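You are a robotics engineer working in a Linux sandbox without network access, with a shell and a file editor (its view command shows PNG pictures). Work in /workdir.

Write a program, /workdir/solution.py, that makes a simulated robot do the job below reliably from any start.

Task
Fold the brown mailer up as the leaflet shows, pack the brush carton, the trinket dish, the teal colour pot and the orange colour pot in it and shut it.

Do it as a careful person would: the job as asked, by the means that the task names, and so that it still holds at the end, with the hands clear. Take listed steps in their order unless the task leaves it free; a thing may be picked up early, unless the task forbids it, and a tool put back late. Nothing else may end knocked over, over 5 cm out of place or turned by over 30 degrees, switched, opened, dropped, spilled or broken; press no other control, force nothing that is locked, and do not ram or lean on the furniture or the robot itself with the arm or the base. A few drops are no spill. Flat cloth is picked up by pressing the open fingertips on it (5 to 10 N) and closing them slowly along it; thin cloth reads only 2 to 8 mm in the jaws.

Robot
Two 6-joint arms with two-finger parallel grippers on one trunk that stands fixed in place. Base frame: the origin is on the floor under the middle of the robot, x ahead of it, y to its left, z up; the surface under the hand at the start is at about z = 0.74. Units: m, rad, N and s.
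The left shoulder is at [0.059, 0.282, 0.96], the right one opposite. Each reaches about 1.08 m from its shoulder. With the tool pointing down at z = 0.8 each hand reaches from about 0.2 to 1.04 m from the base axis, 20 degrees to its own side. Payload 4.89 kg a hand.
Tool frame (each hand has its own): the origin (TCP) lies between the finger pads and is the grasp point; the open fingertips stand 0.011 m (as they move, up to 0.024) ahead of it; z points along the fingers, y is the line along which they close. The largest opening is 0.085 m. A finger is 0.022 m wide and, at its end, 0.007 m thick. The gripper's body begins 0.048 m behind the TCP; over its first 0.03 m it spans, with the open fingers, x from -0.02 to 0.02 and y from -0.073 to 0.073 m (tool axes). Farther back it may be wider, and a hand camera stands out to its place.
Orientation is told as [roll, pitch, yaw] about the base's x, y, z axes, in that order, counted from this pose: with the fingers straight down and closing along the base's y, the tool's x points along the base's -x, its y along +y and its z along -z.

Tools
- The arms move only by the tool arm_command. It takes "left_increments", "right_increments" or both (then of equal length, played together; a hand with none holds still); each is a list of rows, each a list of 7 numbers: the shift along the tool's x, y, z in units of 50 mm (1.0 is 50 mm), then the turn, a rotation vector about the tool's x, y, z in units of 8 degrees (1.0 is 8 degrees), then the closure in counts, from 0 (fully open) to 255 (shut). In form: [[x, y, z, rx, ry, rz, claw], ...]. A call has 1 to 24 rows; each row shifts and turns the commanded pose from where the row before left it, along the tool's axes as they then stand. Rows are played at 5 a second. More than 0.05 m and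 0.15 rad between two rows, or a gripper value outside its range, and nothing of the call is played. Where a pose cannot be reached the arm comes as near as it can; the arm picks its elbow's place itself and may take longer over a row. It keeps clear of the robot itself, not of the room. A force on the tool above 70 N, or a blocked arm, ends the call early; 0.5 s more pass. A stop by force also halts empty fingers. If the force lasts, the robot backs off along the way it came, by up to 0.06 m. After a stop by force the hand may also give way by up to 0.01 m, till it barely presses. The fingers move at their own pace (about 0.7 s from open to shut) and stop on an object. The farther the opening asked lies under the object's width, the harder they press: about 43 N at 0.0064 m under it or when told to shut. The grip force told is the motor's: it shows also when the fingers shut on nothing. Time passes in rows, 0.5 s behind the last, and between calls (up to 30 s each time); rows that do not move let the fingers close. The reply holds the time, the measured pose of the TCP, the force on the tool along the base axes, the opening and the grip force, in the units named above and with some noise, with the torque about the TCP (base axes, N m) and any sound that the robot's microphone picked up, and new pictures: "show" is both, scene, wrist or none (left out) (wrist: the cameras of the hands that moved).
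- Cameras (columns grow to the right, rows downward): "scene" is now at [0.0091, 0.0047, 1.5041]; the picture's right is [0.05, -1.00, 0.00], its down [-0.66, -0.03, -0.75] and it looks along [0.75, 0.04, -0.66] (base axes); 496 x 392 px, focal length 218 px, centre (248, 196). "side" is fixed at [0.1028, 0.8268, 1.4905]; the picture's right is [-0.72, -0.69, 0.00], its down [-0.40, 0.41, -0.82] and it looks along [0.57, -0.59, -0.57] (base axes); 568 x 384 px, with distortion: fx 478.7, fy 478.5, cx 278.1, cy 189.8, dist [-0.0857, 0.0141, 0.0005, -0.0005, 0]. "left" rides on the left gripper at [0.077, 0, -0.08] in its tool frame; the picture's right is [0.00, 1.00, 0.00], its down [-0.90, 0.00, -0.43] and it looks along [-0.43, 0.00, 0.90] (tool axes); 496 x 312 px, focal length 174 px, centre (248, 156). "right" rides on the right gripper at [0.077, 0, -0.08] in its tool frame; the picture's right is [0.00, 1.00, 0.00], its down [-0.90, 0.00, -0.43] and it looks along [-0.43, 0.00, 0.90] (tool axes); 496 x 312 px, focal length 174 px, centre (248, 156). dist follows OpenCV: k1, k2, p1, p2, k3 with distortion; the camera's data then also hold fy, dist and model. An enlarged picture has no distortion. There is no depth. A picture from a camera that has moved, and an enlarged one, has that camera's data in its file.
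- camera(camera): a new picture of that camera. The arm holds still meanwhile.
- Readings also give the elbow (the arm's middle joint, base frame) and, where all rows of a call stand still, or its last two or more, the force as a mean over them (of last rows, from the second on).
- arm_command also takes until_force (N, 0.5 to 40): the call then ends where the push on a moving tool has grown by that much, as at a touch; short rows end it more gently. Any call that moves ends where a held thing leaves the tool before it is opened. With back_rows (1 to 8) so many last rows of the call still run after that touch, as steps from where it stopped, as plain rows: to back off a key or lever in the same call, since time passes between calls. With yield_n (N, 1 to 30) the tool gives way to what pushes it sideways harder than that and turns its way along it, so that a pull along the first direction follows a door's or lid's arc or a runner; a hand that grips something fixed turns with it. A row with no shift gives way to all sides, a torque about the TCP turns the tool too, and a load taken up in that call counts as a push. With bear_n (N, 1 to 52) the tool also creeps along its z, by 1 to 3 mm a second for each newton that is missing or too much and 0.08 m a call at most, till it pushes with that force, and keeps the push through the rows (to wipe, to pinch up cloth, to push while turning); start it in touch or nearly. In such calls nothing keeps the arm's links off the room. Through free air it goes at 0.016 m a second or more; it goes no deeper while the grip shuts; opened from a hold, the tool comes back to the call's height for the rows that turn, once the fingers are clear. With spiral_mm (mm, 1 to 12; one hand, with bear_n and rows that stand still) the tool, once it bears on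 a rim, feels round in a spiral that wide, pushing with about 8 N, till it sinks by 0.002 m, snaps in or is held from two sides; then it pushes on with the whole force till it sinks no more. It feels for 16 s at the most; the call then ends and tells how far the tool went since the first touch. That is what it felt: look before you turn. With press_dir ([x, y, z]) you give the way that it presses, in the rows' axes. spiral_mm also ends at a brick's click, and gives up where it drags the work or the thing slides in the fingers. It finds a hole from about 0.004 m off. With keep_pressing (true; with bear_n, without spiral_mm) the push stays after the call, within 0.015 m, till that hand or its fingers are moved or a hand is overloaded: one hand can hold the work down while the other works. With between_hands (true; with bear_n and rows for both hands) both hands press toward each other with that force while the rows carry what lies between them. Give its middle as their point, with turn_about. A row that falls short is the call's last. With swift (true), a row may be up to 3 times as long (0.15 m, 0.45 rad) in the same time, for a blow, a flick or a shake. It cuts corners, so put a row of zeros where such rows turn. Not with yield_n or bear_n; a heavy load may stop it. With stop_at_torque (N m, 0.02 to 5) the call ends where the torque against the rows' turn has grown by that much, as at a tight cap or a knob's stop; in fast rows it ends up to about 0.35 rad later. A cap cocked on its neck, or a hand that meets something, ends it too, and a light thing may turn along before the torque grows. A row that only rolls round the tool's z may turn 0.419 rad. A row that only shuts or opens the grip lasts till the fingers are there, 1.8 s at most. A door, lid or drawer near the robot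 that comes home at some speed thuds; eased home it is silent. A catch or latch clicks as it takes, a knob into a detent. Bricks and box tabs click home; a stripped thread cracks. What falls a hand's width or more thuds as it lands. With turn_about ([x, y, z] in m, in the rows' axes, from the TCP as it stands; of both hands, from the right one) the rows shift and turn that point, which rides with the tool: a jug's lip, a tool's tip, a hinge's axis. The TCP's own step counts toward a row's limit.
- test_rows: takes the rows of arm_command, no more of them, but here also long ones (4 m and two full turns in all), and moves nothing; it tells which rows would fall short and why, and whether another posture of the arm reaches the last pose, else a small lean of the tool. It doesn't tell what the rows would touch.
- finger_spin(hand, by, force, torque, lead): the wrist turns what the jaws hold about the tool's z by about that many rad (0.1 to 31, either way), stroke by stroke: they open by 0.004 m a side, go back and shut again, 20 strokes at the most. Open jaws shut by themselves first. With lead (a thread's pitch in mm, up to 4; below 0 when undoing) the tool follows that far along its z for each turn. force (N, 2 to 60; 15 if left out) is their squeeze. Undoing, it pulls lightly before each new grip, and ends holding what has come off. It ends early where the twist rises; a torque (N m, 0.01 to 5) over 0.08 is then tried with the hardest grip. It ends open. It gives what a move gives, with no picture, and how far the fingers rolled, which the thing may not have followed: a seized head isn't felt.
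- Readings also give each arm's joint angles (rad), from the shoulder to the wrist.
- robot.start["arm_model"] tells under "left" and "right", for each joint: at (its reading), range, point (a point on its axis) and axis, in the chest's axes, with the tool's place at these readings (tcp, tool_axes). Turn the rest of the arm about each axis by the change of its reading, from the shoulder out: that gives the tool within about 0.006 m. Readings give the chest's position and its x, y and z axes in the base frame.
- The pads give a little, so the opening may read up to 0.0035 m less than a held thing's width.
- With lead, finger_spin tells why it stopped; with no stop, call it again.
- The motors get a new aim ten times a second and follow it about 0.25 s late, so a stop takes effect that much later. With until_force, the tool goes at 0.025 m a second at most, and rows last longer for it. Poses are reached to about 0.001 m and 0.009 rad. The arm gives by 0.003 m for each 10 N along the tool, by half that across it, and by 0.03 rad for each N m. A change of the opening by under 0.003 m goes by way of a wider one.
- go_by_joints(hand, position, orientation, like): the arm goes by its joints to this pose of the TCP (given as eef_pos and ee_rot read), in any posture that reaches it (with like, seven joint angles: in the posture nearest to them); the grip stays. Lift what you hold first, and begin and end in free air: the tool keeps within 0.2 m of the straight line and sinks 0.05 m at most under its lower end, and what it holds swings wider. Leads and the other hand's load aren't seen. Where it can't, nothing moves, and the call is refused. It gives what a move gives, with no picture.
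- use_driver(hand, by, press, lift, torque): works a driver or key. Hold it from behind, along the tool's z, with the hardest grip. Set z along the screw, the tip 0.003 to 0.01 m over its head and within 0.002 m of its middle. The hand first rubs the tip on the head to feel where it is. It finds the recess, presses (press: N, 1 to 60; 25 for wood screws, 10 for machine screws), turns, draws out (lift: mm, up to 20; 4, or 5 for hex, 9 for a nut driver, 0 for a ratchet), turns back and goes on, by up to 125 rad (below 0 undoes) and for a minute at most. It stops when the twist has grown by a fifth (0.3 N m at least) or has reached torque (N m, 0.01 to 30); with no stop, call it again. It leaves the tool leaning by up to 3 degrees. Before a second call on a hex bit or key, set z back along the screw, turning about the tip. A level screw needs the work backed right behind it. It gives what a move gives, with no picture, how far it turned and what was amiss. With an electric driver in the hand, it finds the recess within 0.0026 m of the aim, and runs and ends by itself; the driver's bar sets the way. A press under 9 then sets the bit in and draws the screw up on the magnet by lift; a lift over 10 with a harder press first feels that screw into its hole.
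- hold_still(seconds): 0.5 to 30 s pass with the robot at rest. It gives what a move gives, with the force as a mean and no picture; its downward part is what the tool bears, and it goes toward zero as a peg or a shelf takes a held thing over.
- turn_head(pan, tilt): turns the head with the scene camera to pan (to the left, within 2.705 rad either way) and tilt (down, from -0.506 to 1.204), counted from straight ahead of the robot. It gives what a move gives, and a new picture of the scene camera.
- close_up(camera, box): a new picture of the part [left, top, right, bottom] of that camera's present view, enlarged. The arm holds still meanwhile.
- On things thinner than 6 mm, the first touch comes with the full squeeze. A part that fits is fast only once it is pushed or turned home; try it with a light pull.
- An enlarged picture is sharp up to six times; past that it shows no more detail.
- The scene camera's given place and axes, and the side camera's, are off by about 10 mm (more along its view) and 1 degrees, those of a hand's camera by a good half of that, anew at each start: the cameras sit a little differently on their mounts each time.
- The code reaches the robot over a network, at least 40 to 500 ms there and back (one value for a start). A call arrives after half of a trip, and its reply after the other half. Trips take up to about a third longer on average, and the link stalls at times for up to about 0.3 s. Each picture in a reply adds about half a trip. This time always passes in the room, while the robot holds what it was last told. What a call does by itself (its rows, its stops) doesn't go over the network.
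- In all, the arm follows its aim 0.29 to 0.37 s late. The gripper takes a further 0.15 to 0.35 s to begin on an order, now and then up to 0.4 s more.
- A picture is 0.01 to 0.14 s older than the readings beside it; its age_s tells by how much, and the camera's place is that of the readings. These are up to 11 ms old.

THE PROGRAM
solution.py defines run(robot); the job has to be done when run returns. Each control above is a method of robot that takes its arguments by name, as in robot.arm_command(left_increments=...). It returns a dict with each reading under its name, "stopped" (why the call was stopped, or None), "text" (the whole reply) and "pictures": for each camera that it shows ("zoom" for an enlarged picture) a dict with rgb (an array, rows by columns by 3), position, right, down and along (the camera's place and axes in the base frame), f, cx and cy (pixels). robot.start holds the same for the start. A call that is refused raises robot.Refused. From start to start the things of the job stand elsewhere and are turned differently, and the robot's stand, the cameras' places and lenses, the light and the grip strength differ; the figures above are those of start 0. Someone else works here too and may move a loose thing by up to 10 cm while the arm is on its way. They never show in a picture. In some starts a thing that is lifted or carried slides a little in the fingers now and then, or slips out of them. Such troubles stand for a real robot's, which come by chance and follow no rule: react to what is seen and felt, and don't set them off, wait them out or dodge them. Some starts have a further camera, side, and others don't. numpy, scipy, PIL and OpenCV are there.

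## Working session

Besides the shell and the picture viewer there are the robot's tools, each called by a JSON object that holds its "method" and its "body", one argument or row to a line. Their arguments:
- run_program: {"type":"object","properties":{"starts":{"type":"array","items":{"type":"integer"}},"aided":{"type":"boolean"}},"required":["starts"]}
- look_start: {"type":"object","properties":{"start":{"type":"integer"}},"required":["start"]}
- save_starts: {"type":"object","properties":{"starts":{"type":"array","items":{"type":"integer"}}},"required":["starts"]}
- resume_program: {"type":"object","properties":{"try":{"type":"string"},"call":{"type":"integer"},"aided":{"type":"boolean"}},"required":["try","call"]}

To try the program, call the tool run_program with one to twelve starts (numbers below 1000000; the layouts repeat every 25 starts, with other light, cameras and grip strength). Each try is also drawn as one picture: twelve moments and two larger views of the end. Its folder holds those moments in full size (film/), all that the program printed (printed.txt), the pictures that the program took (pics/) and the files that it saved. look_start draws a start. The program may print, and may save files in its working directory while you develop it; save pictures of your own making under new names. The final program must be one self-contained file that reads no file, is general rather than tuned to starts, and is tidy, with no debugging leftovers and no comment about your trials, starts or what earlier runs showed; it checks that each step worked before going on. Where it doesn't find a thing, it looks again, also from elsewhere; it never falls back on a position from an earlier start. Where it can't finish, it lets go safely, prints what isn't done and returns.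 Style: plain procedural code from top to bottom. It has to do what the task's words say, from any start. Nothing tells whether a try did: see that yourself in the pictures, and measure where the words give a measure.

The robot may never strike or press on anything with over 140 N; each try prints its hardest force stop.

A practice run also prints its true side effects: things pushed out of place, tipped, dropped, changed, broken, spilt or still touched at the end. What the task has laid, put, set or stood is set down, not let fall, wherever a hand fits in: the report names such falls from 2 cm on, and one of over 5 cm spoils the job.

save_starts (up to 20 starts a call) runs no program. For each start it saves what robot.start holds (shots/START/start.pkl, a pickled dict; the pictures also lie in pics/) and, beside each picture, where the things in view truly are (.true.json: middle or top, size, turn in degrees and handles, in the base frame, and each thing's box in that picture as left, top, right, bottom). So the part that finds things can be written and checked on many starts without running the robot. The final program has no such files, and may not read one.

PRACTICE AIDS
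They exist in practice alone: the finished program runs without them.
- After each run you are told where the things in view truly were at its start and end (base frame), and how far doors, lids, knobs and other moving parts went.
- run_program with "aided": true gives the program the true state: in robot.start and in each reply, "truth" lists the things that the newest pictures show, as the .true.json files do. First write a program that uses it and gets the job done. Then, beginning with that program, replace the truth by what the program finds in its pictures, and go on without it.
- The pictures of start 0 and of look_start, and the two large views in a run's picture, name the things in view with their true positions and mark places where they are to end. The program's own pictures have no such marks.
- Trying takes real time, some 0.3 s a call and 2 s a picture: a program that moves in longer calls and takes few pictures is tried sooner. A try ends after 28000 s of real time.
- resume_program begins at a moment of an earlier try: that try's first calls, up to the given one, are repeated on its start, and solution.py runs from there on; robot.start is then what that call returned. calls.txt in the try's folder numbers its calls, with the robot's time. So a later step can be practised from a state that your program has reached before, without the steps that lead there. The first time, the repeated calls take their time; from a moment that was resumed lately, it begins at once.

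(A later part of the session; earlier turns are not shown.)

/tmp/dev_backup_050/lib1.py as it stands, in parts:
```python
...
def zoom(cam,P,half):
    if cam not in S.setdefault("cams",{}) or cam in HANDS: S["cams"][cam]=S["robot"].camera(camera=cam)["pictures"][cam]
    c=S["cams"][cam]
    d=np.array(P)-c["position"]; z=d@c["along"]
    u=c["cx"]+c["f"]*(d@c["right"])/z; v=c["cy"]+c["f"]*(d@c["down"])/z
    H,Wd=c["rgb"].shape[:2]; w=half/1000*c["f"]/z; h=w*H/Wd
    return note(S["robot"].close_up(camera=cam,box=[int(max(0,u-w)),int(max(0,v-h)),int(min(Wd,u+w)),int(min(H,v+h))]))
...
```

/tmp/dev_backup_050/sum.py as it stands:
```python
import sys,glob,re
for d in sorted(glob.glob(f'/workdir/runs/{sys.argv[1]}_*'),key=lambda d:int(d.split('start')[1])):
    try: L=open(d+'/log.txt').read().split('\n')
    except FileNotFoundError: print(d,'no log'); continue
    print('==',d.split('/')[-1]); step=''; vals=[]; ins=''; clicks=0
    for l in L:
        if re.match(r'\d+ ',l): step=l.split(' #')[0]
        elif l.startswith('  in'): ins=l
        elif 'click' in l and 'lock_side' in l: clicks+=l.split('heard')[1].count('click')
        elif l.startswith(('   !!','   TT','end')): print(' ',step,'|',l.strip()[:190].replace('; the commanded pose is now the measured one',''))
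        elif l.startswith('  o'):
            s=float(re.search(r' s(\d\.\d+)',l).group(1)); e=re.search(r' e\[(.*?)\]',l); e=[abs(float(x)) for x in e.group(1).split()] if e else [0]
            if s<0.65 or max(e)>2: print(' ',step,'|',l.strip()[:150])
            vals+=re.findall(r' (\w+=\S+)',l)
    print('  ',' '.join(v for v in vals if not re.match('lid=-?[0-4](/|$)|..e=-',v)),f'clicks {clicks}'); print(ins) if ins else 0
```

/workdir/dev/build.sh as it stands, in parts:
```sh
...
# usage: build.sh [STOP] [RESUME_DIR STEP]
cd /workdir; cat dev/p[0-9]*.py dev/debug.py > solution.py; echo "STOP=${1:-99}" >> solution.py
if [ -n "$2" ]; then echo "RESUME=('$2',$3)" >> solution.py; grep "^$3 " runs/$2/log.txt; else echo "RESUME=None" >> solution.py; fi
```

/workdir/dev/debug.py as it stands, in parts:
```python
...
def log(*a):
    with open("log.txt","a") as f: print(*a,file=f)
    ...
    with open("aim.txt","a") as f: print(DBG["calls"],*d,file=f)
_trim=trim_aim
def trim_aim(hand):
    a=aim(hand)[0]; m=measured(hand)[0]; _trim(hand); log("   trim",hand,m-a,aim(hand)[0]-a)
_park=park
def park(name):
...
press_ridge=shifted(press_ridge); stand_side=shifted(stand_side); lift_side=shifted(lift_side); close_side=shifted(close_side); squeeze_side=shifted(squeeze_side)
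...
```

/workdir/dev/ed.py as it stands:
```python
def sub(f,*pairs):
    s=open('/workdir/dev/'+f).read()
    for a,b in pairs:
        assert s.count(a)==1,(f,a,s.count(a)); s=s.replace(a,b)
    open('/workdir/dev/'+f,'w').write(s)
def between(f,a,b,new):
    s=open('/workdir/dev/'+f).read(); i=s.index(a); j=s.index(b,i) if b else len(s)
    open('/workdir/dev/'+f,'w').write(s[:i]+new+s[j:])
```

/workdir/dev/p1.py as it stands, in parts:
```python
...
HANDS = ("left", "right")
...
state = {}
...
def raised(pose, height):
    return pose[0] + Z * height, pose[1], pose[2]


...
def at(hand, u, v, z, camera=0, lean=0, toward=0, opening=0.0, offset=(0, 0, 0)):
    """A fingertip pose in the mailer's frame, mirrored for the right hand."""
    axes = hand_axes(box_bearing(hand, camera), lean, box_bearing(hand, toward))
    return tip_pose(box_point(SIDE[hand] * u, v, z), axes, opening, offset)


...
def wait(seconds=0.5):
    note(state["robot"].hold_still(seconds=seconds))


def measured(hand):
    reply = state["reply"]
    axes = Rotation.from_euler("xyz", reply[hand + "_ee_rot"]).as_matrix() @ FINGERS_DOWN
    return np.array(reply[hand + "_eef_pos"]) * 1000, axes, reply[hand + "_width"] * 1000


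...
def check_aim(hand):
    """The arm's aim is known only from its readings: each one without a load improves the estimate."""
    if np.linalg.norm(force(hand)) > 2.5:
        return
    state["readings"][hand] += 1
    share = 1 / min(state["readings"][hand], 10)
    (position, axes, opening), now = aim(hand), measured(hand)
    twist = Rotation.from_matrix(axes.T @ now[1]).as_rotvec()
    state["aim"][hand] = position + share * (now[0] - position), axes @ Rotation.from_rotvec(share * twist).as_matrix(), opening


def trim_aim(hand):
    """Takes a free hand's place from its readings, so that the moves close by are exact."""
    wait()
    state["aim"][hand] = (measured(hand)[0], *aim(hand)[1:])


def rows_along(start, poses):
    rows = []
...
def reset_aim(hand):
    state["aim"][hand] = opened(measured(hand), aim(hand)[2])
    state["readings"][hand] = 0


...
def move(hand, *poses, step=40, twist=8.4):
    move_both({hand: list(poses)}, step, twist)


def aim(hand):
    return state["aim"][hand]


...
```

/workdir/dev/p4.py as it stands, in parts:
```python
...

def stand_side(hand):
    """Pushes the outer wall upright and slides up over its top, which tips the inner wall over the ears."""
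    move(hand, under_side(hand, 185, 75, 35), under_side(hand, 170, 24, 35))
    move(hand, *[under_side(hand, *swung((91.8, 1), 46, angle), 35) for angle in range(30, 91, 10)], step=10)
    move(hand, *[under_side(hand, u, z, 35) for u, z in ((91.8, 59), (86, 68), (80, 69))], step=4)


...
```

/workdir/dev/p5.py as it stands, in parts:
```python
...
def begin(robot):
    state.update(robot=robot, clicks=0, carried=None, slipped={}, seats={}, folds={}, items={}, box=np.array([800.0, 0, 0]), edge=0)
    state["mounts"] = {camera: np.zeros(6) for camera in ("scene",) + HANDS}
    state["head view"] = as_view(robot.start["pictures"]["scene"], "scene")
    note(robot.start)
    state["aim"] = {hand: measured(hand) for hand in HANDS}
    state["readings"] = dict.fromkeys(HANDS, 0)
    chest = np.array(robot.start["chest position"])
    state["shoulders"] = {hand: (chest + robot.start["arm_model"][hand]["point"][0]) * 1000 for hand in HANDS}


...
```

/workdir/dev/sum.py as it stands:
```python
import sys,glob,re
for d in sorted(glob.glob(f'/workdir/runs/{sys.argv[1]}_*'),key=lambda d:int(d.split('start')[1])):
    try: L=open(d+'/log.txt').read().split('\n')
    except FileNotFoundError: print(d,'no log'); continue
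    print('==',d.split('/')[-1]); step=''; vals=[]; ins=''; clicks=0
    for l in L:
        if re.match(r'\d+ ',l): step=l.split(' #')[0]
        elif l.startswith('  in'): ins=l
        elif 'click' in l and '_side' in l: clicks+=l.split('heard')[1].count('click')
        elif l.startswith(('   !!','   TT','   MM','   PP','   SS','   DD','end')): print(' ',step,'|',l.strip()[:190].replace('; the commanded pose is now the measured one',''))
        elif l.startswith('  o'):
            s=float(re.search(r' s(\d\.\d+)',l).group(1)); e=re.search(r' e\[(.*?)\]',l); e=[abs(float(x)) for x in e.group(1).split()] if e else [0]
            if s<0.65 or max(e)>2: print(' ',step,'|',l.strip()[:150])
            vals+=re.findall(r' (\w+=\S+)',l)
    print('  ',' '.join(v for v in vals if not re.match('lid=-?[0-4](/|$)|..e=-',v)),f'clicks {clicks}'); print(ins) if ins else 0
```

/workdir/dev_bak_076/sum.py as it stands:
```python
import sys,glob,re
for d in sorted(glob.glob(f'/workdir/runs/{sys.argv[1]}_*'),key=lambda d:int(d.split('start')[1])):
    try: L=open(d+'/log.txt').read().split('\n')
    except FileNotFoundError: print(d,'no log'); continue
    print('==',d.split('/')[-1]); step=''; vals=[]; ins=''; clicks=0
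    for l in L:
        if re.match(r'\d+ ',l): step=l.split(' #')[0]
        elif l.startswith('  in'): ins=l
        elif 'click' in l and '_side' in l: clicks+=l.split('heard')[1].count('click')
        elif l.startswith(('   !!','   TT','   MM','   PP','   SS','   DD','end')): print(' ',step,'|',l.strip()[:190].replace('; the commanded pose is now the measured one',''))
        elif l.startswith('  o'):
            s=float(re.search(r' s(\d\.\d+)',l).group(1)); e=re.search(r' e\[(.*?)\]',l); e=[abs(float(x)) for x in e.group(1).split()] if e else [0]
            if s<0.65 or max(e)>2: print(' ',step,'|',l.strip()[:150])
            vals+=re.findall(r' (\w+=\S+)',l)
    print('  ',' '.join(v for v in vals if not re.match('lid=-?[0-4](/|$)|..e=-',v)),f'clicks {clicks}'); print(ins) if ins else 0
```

```bash
cd /workdir && awk '/^9 fold_side/,/^10 pack/' runs/078_start107/log.txt | cut -c1-230 | head -22; awk '$1>=328 && $1<=392' runs/078_start107/aim.txt; sed -n 366,384p runs/078_start107/calls.txt; grep -n "" solution.py | sed -n '1272,1282p'; ls runs/078_start107/pics | awk -F_ '$1>=370 && $1<=385' | head -20
```

```text
9 fold_side('right',) #328 t580
  o34 #335 make_room s0.88 [711.3 -28.4   1.4] e[0.3 0.6 0.4]
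  o35 #339 get_set s0.89 [710.8 -28.5   1.4] e[ 0.1  0.2 -0.1] row=0/0
  o36 #343 approach s0.75 [711.1 -28.4   1.3] e[ 0.2  0.3 -0.2] (fw 86)
  o37 #353 crease_side s0.75 [712.2 -28.1   1.4] e[ 0.2  0.3 -0.3] riw=18 (fw 86)
    press_r:1250 #361 d[ 0.3 -1.   0.7] f[ 0.2 -1.5  2.4] w0.1/h62.7 rwt=12 riw=41 row=91 fw=86 rfe=100
    press_r:1251 #363 d[0.9 0.5 9.8] f[-3.2 -0.2 19.7] w0.1/h57.9 rwt=71 riw=22 row=90 rfe=94 fw=86 rbe=91
    press_r:1252 #365 d[ 1.   1.1 11.3] f[-4.2 -1.1 23.2] w0.1/h55.3 rwt=93 riw=17 row=88 rfe=93 fw=86 rbe=90
    press_r:1257 #369 d[-0.9 -0.4  0.2] f[-0.7  0.5  0.8] w0.1/h90.3 fw=86 bw=86 riw=20 rwt=55 rw=1
    close_s:1267 #371 d[ 0.7  0.3 -0.3] f[-0.3 -0.5 -0.7] w38.2/h52.6 rwt=55 riw=20 fw=86 bw=86 row=51
    close_s:1268 #373 d[ 0.1 -1.4 -0. ] f[ 0.  -0.4  0.1] w38.2/h55.8 rwt=55 riw=22 row=89 rfe=90 rbe=90 fw=86
   !! #374 close_side:1269 stopped in row 10 (right hand): the held thing left the tool; the commanded pose is now the measured one
    close_s:1269 #376 d[0. 0. 0.] f[0.2 0.  0.7] w24.5/h20.3 rwt=100 riw=51 row=90 rfe=90 rbe=91 fw=86
   !! #379 squeeze_side:1275 stopped in row 1 (left hand): the force on the tool passed its limit at 70 N (the readings are from after the 
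   XX #379 stopped in row 1 (left hand): the force on the tool passed its limit at 70 N (the readings are from after the stop); the commanded pose is now the measured one [0.0, 9.5] [-0.7 -0.3  2.2] [-0.2  0.7 -0.5]
   TT stopped in row 1 (left hand): the force on the tool passed its limit at 70 N (the readings are from after the stop); the commanded pose is now the measured one
   !! #382 tries:1615 stopped in row 3 (right hand): the held thing left the tool; the commanded pose is now the measured one
9 fold_side('right',) #387 t692
  o38 #394 make_room s0.73 [708.2 -56.6   4.5] e[1.2 0.4 0.5]
  o39 #398 approach s0.61 [708.  -56.9   4.6] e[ 1.  -0.3  0.3] (fw 86)
  o40 #407 get_set s0.80 [708.  -27.2   1. ] e[0.6 0.5 0. ] row=117/90 (rwt 83) (riw 96)
  o41 #411 approach s0.67 [707.8 -27.4   0.9] e[0.7 0.3 0.2] (fw 86)
329 l 87 -0.5 -0.9 -0.6 0.11 0.0 0.0 1.3 step_aside 290
329 r 82 0.6 1.6 -1.1 0.06 0.11 0.17 0.4 step_aside 290
336 l 88 -2.3 -1.7 -1.3 0.09 0.12 -0.01 1.0 rest 286
336 r 83 -0.6 -1.9 -2.8 0.02 0.12 -0.07 1.2 rest 286
340 l 89 -0.9 0.5 -0.4 -0.06 0.04 -0.09 0.3 approach 1035
344 l 90 -0.3 -0.6 -1.1 -0.02 0.08 0.09 0.9 pin 1016
345 l 91 -0.0 0.2 12.8 -0.02 0.08 0.09 29.7 pin 1017
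346 r 84 -0.5 -1.7 0.8 -0.11 -0.0 -0.05 1.2 crease_side 1213
347 r 85 -0.5 -4.8 1.5 -0.58 0.1 -0.06 9.4 crease_side 1214
348 r 85 0.1 -3.2 4.6 -0.28 -0.12 -0.05 10.9 crease_side 1215
349 r 85 -0.8 -2.3 0.2 0.0 0.0 0.0 0.3 crease_side 1216
350 r 86 0.6 -1.4 0.6 -0.08 -0.23 0.16 1.1 rest 286
354 r 87 0.8 -0.6 1.4 0.01 -0.11 -0.08 0.4 lift_side 1231
355 r 88 -0.2 -1.1 0.9 0.01 -0.27 -0.04 1.2 lift_side 1232
356 r 89 -0.1 -2.5 0.2 -0.12 0.09 0.12 0.5 lift_side 1235
357 r 90 -0.2 -2.1 -0.2 0.01 -0.14 0.19 1.1 stand_side 1240
358 r 91 0.9 -0.7 0.5 -0.1 -0.1 0.23 2.3 stand_side 1241
359 r 92 0.5 -0.9 0.4 -0.1 -0.19 0.16 2.8 stand_side 1242
360 r 92 0.3 -1.0 0.7 0.08 -0.1 0.01 2.8 press_ridge 1250
362 r 92 0.9 0.5 9.8 0.58 -0.36 -0.19 20.0 press_ridge 1251
364 r 92 1.0 1.1 11.3 0.12 -0.4 -0.11 23.6 press_ridge 1252
366 r 92 1.1 1.5 13.9 0.01 -0.4 -0.11 30.4 bear_down 1025
368 r 92 -1.0 -0.5 0.2 0.22 0.11 -0.13 1.2 press_ridge 1257
370 r 93 0.7 0.4 -0.3 -0.11 0.11 -0.06 0.9 close_side 1267
372 r 94 0.1 -1.5 -0.0 -0.22 0.11 0.05 0.4 close_side 1268
375 l 0 2.6 0.1 13.0 -0.13 -0.37 0.03 29.5 close_side 1269
375 r 0 0.4 -1.1 0.3 0.11 0.0 0.05 0.7 close_side 1269
377 r 1 0.5 -0.1 3.8 -0.4 -0.12 -0.06 10.1 squeeze_side 1275
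378 r 1 0.5 0.6 4.7 0.29 -0.11 -0.01 9.0 squeeze_side 1275
381 r 0 -2.5 2.6 -10.2 -1.26 -0.03 -0.4 20.7 tries 1615
383 l 0 1.5 -1.2 7.6 -0.03 -0.52 0.03 15.0 tries 1615
383 r 0 -0.0 -0.7 -0.9 -0.23 -0.12 -0.06 0.6 tries 1615
384 r 1 -1.9 0.3 -0.5 0.4 0.11 -0.11 1.6 withdraw 1601
385 l 0 0.9 0.4 -2.3 -0.01 0.24 -0.1 0.8 tries 1615
386 l 1 0.5 -1.4 0.3 -0.08 0.08 -0.03 0.2 tries 1615
387 l 2 1.8 -1.0 1.8 -0.4 -0.17 -0.12 1.2 withdraw 1601
388 l 3 0.9 -0.8 0.9 0.34 -0.11 -0.06 1.4 step_aside 290
388 r 2 0.2 0.3 0.2 0.23 0.29 -0.12 0.7 step_aside 290
366 650.6 s arm_command
367 653.5 s hold_still
368 656.4 s arm_command
369 656.9 s close_up
370 660.7 s arm_command
371 661.1 s close_up
372 663.9 s arm_command
373 664.3 s close_up
374 667.9 s arm_command
375 670.5 s arm_command
376 670.9 s close_up
377 673.2 s arm_command
378 675.3 s arm_command
379 676.8 s arm_command
380 678.2 s hold_still
381 679.7 s arm_command
382 681.5 s arm_command
383 682.8 s arm_command
384 685.6 s arm_command
1272:def squeeze_side(hand):
1273:    """Squeezes the double wall shut and drags its inner half down, so that the tabs find their slots."""
1274:    for opening in (16, 10, 6, 2):
1275:        move(hand, astride_side(hand, min(92.3, 88.5 + opening / 2), 16, 0, opening), step=3)
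1276:    thickness = jaws(hand)
1277:    if state["clicks"] < 2:
1278:        move(hand, astride_side(hand, 89.5, 9, 0, 2), step=2)
1279:    move(hand, astride_side(hand, 105, 16, 0, 33))
1280:    move(hand, astride_side(hand, 105, 25, 0, 70))
1281:    move(hand, raised(aim(hand), 80))
1282:    expect(4 < thickness < 12, f"the {hand} wall has not closed over the ears")
371_zoom.json
371_zoom.png
372_left.json
372_left.png
373_right.json
373_right.png
376_zoom.json
376_zoom.png
377_zoom.json
377_zoom.png
378_zoom.json
378_zoom.png
379_zoom.json
379_zoom.png
380_left.json
380_left.png
381_right.json
381_right.png
383_zoom.json
383_zoom.png
```

```bash
cd /workdir && python3 dev/sum.py 078 | cut -c1-200 | head -50; cat runs/078_*/aim.txt | python3 -c "
import sys,numpy as np,collections
D=collections.defaultdict(list)
for l in sys.stdin:
    a=l.split()
    if int(a[2])>=4: D[a[10]+':'+a[11]].append([float(x) for x in a[3:9]])
np.set_printoptions(precision=1,suppress=True,linewidth=200)
A=np.concatenate([np.array(v) for v in D.values()]); print('all',len(A),A.mean(0),A.std(0), abs(A).max(0))
for k,v in D.items():
    v=np.array(v)
    if len(v)>3 and (abs(v.mean(0))[:3].max()>1.0 or v.std(0)[:3].max()>1.5 or abs(v[:,3:]).max()>1.3): print(k,len(v),v.mean(0),v.std(0),abs(v).max(0))
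"; grep -h trim runs/078_*/log.txt | head -20
```

```text
== 078_start107
  2 make_room | PP park teal pot [ 709.1 -233.9    0. ]
  9 fold_side('right',) | !! #374 close_side:1269 stopped in row 10 (right hand): the held thing left the tool
  9 fold_side('right',) | !! #379 squeeze_side:1275 stopped in row 1 (left hand): the force on the tool passed its limit at 70 N (the readings are from after the
  9 fold_side('right',) | TT stopped in row 1 (left hand): the force on the tool passed its limit at 70 N (the readings are from after the stop)
  9 fold_side('right',) | !! #382 tries:1615 stopped in row 3 (right hand): the held thing left the tool
  9 fold_side('right',) | o39 #398 approach s0.61 [708.  -56.9   4.6] e[ 1.  -0.3  0.3] (fw 86)
  9 fold_side('right',) | !! #419 press_ridge:1251  heard: click, click
  17 shut_lid | !! #652 shut_lid:1546 stopped in row 1 (right hand): the held thing left the tool
  19 step_aside | end 1201.9
   fw=83 bw=0 bw=26/25 bw=94 fw=91 bw=85 fw=82 rbe=92 rfe=90/94 bw=84 fw=81 lbe=93 lfe=90/92 low=1/0 liw=14 low=90/90 bw=88 row=0/0 riw=18 row=117/90 row=89/90 bw=86 lw=94/93 rw=96/97 tf=56 bw=89 lid=
  in tp[-50  22] bc[20 34] td[ 18 -12] op[-50 -20] | bc[22 33 11]y0 td[ 18 -12  12] cp[-49  21  12] cp[-49 -21  12]
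== 078_start113
  2 make_room | PP park brush carton [787.6 273.4 131.3]
  9 fold_side('right',) | !! #374 close_side:1269 stopped in row 10 (right hand): the held thing left the tool
  9 fold_side('right',) | !! #375 close_side:1269 stopped in row 3 (right hand): the held thing left the tool
  17 shut_lid | !! #583 shut_lid:1546 stopped in row 2 (right hand): the held thing left the tool
  17 shut_lid | !! #587 shut_lid:1546 stopped in row 1 (right hand): the held thing left the tool
  19 step_aside | end 1039.7
   fw=83 bw=-0 bw=26/26 bw=94 fw=88 bw=84 fw=80 rbe=91 rfe=90/92 bw=83 fw=80 lbe=90 lfe=90/93 low=0/0 liw=16 low=89/90 bw=86 row=-0/0 riw=21 row=89/90 bw=86 lw=95/95 rw=97/96 tf=59 bw=92 lid=78 lid=90
  in tp[-49  23] op[-49 -19] bc[19 36] td[ 18 -13] | bc[21 35 11]y0 td[ 18 -14  12] cp[-48  22  12] cp[-48 -19  12]
== 078_start114
  2 make_room | PP park teal pot [ 730.3 -206.6    0. ]
  9 fold_side('right',) | !! #347 close_side:1269 stopped in row 10 (right hand): the held thing left the tool
  17 shut_lid | !! #568 shut_lid:1546 stopped in row 1 (right hand): the held thing left the tool
  19 step_aside | end 816.5
   fw=82 bw=-0 bw=25/25 bw=94 fw=88 bw=83 fw=81 rbe=94 rfe=90/90 bw=84 fw=82 lbe=91 lfe=90/91 low=0/-0 liw=18 low=90/90 bw=86 row=-0/0 riw=18 row=90/90 bw=86 lw=93/92 rw=96/95 tf=54 bw=92 lid=76 lid=9
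  in tp[-49  21] op[-51 -21] bc[18 34] td[ 17 -12] | bc[19 33 11]y1 td[ 18 -13  12] cp[-48  20  12] cp[-50 -22  12]
== 078_start115
  2 make_room | PP park trinket dish [867.2 156.7   0. ]
  11 pack('orange pot',) | MM #397 colour pot now at [ 732. -301.  750.] {'yaw': 169.0, 'tilt': 0, 'foot_top_z': [0.74, 0.761]}
  17 shut_lid | !! #556 shut_lid:1546 stopped in row 2 (right hand): the held thing left the tool
  17 shut_lid | !! #559 shut_lid:1546 stopped in row 1 (right hand): the held thing left the tool
  19 step_aside | end 873.6
   fw=82 bw=-0 bw=25/25 bw=95 fw=88 bw=86 fw=82 rbe=92 rfe=90/91 bw=85 fw=80 lbe=89 lfe=90/92 low=0/-0 liw=14 low=89/90 bw=86 row=-0/0 riw=20 row=90/90 bw=86 lw=98/97 rw=96/95 tf=56 bw=88 lid=82 lid=8
  in tp[-50  22] op[-50 -21] bc[19 35] td[ 17 -12] | bc[20 34 11]y0 td[ 18 -12  12] cp[-50  22  12] cp[-50 -21  12]
== 078_start116
  9 fold_side('right',) | !! #313 close_side:1269 stopped in row 10 (right hand): the held thing left the tool
  17 shut_lid | !! #537 shut_lid:1546 stopped in row 1 (right hand): the held thing left the tool
  19 step_aside | end 906.1
   fw=82 bw=0 bw=26/25 bw=94 fw=88 bw=84 fw=82 rbe=92 rfe=90/92 bw=85 fw=80 lbe=92 lfe=90/91 low=1/0 liw=15 low=89/90 bw=87 row=-1/0 riw=20 row=90/90 bw=86 lw=98/96 rw=95/96 tf=57 bw=88 lid=82 lid=88 
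  in tp[-49  22] op[-48 -20] bc[18 33] td[ 18 -10] | bc[20 31 11]y-1 td[ 18 -11  12] cp[-48  22  12] cp[-47 -20  12]
== 078_start117
  2 make_room | PP park orange pot [ 684.1 -227.9    0. ]
  2 make_room | PP park brush carton [736.6 280.   47. ]
  17 shut_lid | !! #581 shut_lid:1546 stopped in row 2 (right hand): the held thing left the tool
  17 shut_lid | !! #583 shut_lid:1546 stopped in row 2 (right hand): the held thing left the tool
  19 step_aside | end 1063.3
   fw=82 bw=0 bw=26/26 bw=94 fw=87 bw=85 fw=79 rbe=93 rfe=90/93 bw=83 fw=79 lbe=93 lfe=90/93 low=-0/0 liw=19 low=89/90 bw=86 row=0/0 riw=19 row=90/90 bw=86 lw=97/95 rw=98/96 tf=57 bw=92 lid=78 lid=90 
  in tp[-48  21] op[-50 -20] bc[18 34] td[ 16 -12] | bc[20 33 11]y0 td[ 16 -12  12] cp[-48  20  12] cp[-49 -20  12]
all 1978 [ 0.  -0.   0.9 -0.  -0.  -0. ] [0.9 1.  3.  0.2 0.2 0.1] [ 4.8  5.  18.7  1.   0.6  0.5]
steer:990 216 [ 0.1  0.   0.6  0.  -0.  -0. ] [1.  1.1 1.7 0.2 0.1 0.2] [3.6 3.5 4.8 0.4 0.5 0.4]
pin:1017 43 [ 0.2  0.1 13.1 -0.2 -0.   0. ] [0.6 0.7 0.8 0.3 0.2 0.1] [ 1.9  1.8 14.8  0.8  0.5  0.3]
raise_front_wall:1102 6 [-1.5  0.3  2.6  0.  -0.   0. ] [0.4 0.5 0.4 0.1 0.2 0.2] [2.1 1.2 3.2 0.1 0.3 0.3]
raise_front_wall:1106 6 [-0.1  0.2  0.1  0.1 -0.  -0. ] [1.7 0.5 0.6 0.1 0.1 0.1] [3.2 0.9 1.3 0.2 0.2 0.2]
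crease_back_wall:1140 6 [-0.3  1.  -1.1 -0.1 -0.2 -0.2] [0.7 0.5 0.6 0.2 0.1 0.1] [1.2 2.  2.2 0.5 0.5 0.3]
crease_back_wall:1142 6 [ 1.2  0.7  0.7  0.2 -0.4 -0.2] [0.7 0.4 1.  0.1 0.1 0.1] [2.2 1.4 1.9 0.4 0.6 0.4]
fold_back_wall:1163 6 [ 2.1 -1.9  7.5 -0.4 -0.   0.2] [0.6 0.9 0.3 0.1 0.1 0.1] [2.8 3.2 8.  0.5 0.2 0.3]
fold_back_wall:1165 6 [ 1.3 -0.3  0.4  0.2 -0.1 -0. ] [1.  0.9 0.2 0.1 0.1 0.2] [3.3 1.2 0.7 0.3 0.3 0.3]
fold_back_wall:1167 6 [-0.4 -0.2  6.2 -0.1 -0.1  0. ] [0.6 0.4 0.2 0.1 0.1 0.1] [1.6 1.1 6.5 0.3 0.3 0.2]
crease_side:1214 12 [ 0.  -0.1  1.2  0.1  0.   0.1] [0.7 4.6 0.2 0.7 0.1 0.1] [1.9 5.  1.5 1.  0.1 0.2]
crease_side:1215 12 [ 0.4 -0.1  3.6  0.1 -0.1  0.1] [0.5 2.3 0.5 0.3 0.1 0.1] [1.8 3.2 4.6 0.5 0.3 0.2]
press_ridge:1251 13 [ 0.5 -0.3  9.2  0.  -0.3  0. ] [0.3 0.6 0.5 0.6 0.1 0.2] [0.9 1.1 9.9 0.8 0.5 0.3]
press_ridge:1252 13 [ 0.7 -0.3 11.5 -0.2 -0.4 -0. ] [0.3 1.4 0.3 0.2 0.2 0.1] [ 1.2  2.7 12.1  0.5  0.6  0.2]
bear_down:1025 32 [ 0.5  0.1 12.4 -0.4 -0.4 -0.1] [0.4 1.  2.5 0.4 0.1 0.2] [ 1.3  2.7 18.7  0.9  0.6  0.4]
squeeze_side:1275 26 [ 0.1 -0.9  1.9 -0.2 -0.1 -0. ] [0.5 1.  1.1 0.3 0.1 0.1] [1.1 2.8 3.5 0.8 0.3 0.2]
squeeze_side:1278 6 [ 0.3 -0.8  8.1 -0.2 -0.3 -0. ] [0.4 0.3 1.4 0.2 0.1 0.1] [1.  1.3 9.6 0.4 0.4 0.1]
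squeeze_side:1281 6 [ 0.6  0.5  0.3  0.  -0.1 -0. ] [0.9 1.7 1.4 0.1 0.1 0.1] [2.  4.1 2.5 0.3 0.2 0.2]
lock_side:1289 12 [-0.1 -0.1  4.8 -0.  -0.1  0. ] [0.6 0.6 0.1 0.2 0.1 0.1] [1.1 1.  5.  0.3 0.4 0.2]
fold_tuck_flap:1518 6 [-0.9 -0.1  0.3 -0.1 -0.   0.1] [1.5 0.5 1.4 0.1 0.1 0.1] [3.8 0.7 2.6 0.1 0.1 0.3]
pin_side_wall:1376 6 [ 0.1  0.4  5.4 -0.4 -0.2 -0.1] [0.3 0.3 0.2 0.1 0.1 0.1] [0.5 0.9 5.8 0.6 0.4 0.3]
   trim left [-0.4 -0.2  0.1] [-0.4 -0.1  0.2]
   trim right [-1.4  1.  -0.4] [-1.3  0.9 -0.2]
   trim right [ 1.   0.7 -0.8] [ 1.   0.5 -0.9]
   trim left [ 0.6  0.6 -1.3] [ 0.6  0.9 -1. ]
   trim right [ 0.4 -0.7 -0.5] [ 0.4 -0.7 -0.5]
   trim right [ 2.7 -1.5 -0.1] [ 2.7 -1.5 -0.1]
   trim left [-0.1 -0.3  1.2] [-0.  -0.1  1.1]
   trim right [-1.3 -0.6 -0.8] [-1.3 -0.8 -0.7]
   trim right [-1.7  0.6 -0.1] [-1.5  0.3 -0.2]
   trim left [ 0.1  0.2 -0.4] [-0.1  0.4 -0.6]
   trim right [ 0.3  0.4 -0.7] [ 0.3  0.5 -0.8]
   trim right [-0.4  0.5 -0.1] [-0.5  0.5 -0.1]
   trim left [-0.2 -0.1 -0.3] [-0.2  0.1 -0.2]
   trim right [-0.9 -0.1  0. ] [-0.7 -0.4  0.1]
   trim right [ 0.2 -0.3 -0.8] [-0.  -0.3 -0.6]
   trim left [ 0.3 -0.   1.9] [0.3 0.2 1.8]
   trim right [ 1.  -1.8 -1.2] [ 0.9 -1.8 -1.2]
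   trim right [-0.   0.1 -0.6] [-0.  -0.1 -0.6]
```

```bash
cd /workdir && grep -l "passed its limit" runs/0[4-7]*/log.txt | while read f; do echo "$f: $(grep -m1 -h '!!.*passed its limit' $f | cut -c1-110)"; done | tail -20; ls runs/078_start107/pics/*.png | sed 's/.*\///' | awk -F_ '$1>=236 && $1<=400' | tr '\n' ' ' | head -c 1500; python3 - <<'E'
import json,glob
for f in sorted(glob.glob('/workdir/runs/078_start107/pics/*zoom.json'))[:1]: print(f,open(f).read()[:600])
E
```

```text
runs/041_start11/log.txt:    !! #67 bring_home:887 stopped in row 19 (left hand): the force on the tool passed its limit at 83 N (the re
runs/043_start11/log.txt:    !! #171 fold_ears:1025 stopped in row 8 (left hand): the force on the tool passed its limit at 70 N (the re
runs/054_start8/log.txt:    !! #296 close_side:1206 stopped in row 3 (left hand): the force on the tool passed its limit at 71 N (the r
runs/078_start107/log.txt:    !! #379 squeeze_side:1275 stopped in row 1 (left hand): the force on the tool passed its limit at 70 N (the
237_zoom.png 238_zoom.png 239_zoom.png 240_zoom.png 241_left.png 243_right.png 245_zoom.png 246_left.png 247_right.png 249_zoom.png 250_left.png 251_right.png 267_zoom.png 268_left.png 269_right.png 271_zoom.png 272_zoom.png 273_zoom.png 274_zoom.png 275_left.png 276_right.png 278_zoom.png 279_left.png 280_right.png 283_zoom.png 284_left.png 285_right.png 300_zoom.png 301_left.png 302_right.png 304_zoom.png 305_zoom.png 306_zoom.png 307_zoom.png 309_left.png 310_right.png 312_zoom.png 313_left.png 314_right.png 316_zoom.png 317_left.png 318_right.png 327_zoom.png 328_left.png 329_right.png 337_zoom.png 340_zoom.png 342_zoom.png 348_zoom.png 350_zoom.png 352_zoom.png 354_zoom.png 371_zoom.png 372_left.png 373_right.png 376_zoom.png 377_zoom.png 378_zoom.png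 379_zoom.png 380_left.png 381_right.png 383_zoom.png 384_left.png 385_right.png 387_zoom.png 388_left.png 389_right.png 398_zoom.png 399_left.png 400_right.png /workdir/runs/078_start107/pics/002_zoom.json {"position": [0.0077, -0.0016, 1.5015], "right": [-0.0168, -0.9999, 0.0], "down": [-0.6829, 0.0115, -0.7304], "along": [0.7303, -0.0123, -0.683], "f": 1018.9, "cx": 611.4, "cy": 163.9, "age_s": 0.035}
```

```bash
cd /workdir && python3 - <<'E'
import numpy as np,glob,collections
P=collections.defaultdict(list); T=[]
for r in glob.glob('runs/078_*'):
    t={int(l.split()[0]):float(l.split()[1]) for l in open(r+'/calls.txt')}
    for h in 'lr':
        A=[l.split() for l in open(r+'/aim.txt') if l.split()[1]==h]
        A=[(t[int(a[0])],np.array(a[3:6],float),a[10]+a[11],int(a[2])) for a in A if float(a[9])<2.5 and int(a[0]) in t]
        for a,b in zip(A,A[1:]):
            if a[3]>=4 and b[3]>a[3]:
                P[min(int((b[0]-a[0])//1.5),5)].append((a[1],b[1]))
for k in sorted(P):
    v=np.array(P[k]); print('gap',k*1.5,len(v),[round(np.corrcoef(v[:,0,i],v[:,1,i])[0,1],2) for i in range(3)],v[:,0].std(0).round(2))
E
grep -n "trim_aim" -B3 -A3 dev/p5.py | head -40
```

```text
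gap 0.0 189 [np.float64(0.53), np.float64(0.34), np.float64(0.49)] [0.91 0.91 1.02]
gap 1.5 501 [np.float64(0.42), np.float64(0.41), np.float64(0.31)] [0.89 0.9  0.89]
gap 3.0 352 [np.float64(0.14), np.float64(0.07), np.float64(0.07)] [0.95 0.88 0.85]
gap 4.5 211 [np.float64(0.18), np.float64(0.04), np.float64(0.25)] [0.99 0.83 0.94]
gap 6.0 138 [np.float64(-0.03), np.float64(0.15), np.float64(-0.02)] [0.95 0.76 0.99]
gap 7.5 274 [np.float64(0.11), np.float64(0.17), np.float64(0.14)] [0.93 0.84 0.94]
58-    """Pins the box by the top of a side wall, beside the lid's way."""
59-    approach(lambda: {hand: [under_side(hand, 150, 100, 20)]})
60-    move(hand, under_side(hand, 88, 66, 20), step=15)
61:    trim_aim(hand)
62-    move(hand, under_side(hand, 88, 58, 20), under_side(hand, 87, 51, 20), step=2)
63-    bear_down(hand, 25)
64-    expect(15 < force(hand)[2] and tip_height(hand) > 46, "the box is not held down")
--
224-    start = pulling_lid(lid, 20, np.interp(lid, [10, 40], [0, -20]), 75, 12)
225-    above = raised(start, TABLE_Z + 240 - start[0][2]), at("right", 170, 0, 230, -45, opening=75)
226-    move("right", *above[::-1], raised(start, 50))
227:    trim_aim("right")
228-    move("right", start, step=15)
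229-    move("right", *[pulling_lid(angle, 20, np.interp(angle, [10, 40], [0, -20]), 72) for angle in np.linspace(min(lid, 40), 48, 7)], step=10)
230-    move("right", pulling_lid(48, 20, -20, 50), step=4)
--
241-
242-def press_lid():
243-    approach(lambda: {"right": [at("right", 0, -35, 125, -45)]})
244:    trim_aim("right")
245-    move("right", at("right", 0, -35, 95, -45), at("right", 0, -35, 56, -45), step=5)
246-    wait(3)
247-    move("right", at("right", 0, -35, 125, -45), step=10)
```

```bash
cd /workdir && python3 - <<'E'
import sys; sys.path.insert(0,'dev')
from ed import *
sub('p1.py',
('''def trim_aim(hand):
    """Takes a free hand's place from its readings, so that the moves close by are exact."""
    wait()
    state["aim"][hand] = (measured(hand)[0], *aim(hand)[1:])


''',''),
('''min(state["readings"][hand], 10)''','''min(state["readings"][hand], 20)'''),
('''    state["readings"][hand] = 0''','''    state["readings"][hand] = 1'''))
sub('p5.py',('''    trim_aim(hand)
''',''),
('''    move("right", *above[::-1], raised(start, 50))
    trim_aim("right")
''','''    move("right", *above[::-1], raised(start, 50))
'''),
('''    trim_aim("right")
    move("right", at("right", 0, -35, 95''','''    move("right", at("right", 0, -35, 95'''),
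('''dict.fromkeys(HANDS, 0)''','''dict.fromkeys(HANDS, 1)'''))
sub('p4.py',('''    stand_side(hand)
    press_ridge(hand)
''','''    state["folds"].update({f"{hand} outer wall": 52, f"{hand} wall top": 40, f"{hand} inner wall": 50})
    stand_side(hand)
    press_ridge(hand)
'''))
sub('debug.py',('''_trim=trim_aim
def trim_aim(hand):
    a=aim(hand)[0]; m=measured(hand)[0]; _trim(hand); log("   trim",hand,m-a,aim(hand)[0]-a)
''',''))
E
cat dev/p[0-9]*.py > solution.py; python3 - <<'E'
import ast,builtins,re
src=open('/workdir/solution.py').read(); t=ast.parse(src)
defs={n.name for n in t.body if isinstance(n,ast.FunctionDef)}
for d in sorted(defs):
    if len(re.findall(r'\b'+d+r'\b',src))<2: print('unused',d)
import symtable
st=symtable.symtable(src,'s','exec'); G={s.get_name() for s in st.get_symbols() if s.is_assigned() or s.is_imported() or s.is_namespace()}
def walk(tab):
    for s in tab.get_symbols():
        if s.is_global() and s.get_name() not in G and not hasattr(builtins,s.get_name()): print('undefined',s.get_name(),tab.get_name())
        if tab.get_type()=='function' and s.is_local() and not s.is_referenced() and s.get_name()!='_' and not any(s.get_name() in [x.get_name() for x in c.get_symbols()] for c in tab.get_children()) and not s.get_name().startswith('.'): print('unused local',s.get_name(),tab.get_name())
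    for c in tab.get_children(): walk(c)
walk(st); print(len(src.split('\n')),max(map(len,src.split('\n'))))
E
```

```text
unused run
unused local camera within_reach
unused local now in_steps
unused local k in_steps
unused local centre arc
unused local radius arc
unused local place panel_frames
unused local middle panel_frames
unused local points edge_errors
unused local top swing_panels
unused local outline silhouette
unused local tolerance colour_patches
unused local views survey
unused local name obstacles
unused local place finger_room
unused local camera finger_room
unused local across finger_room
unused local x course
unused local y course
unused local x needed_ground
unused local y needed_ground
unused local outline clear_away
unused local ground make_room
unused local boxes steer
unused local height steer
unused local outward steer
unused local tolerance is_stowed
unused local chest begin
1635 148
```

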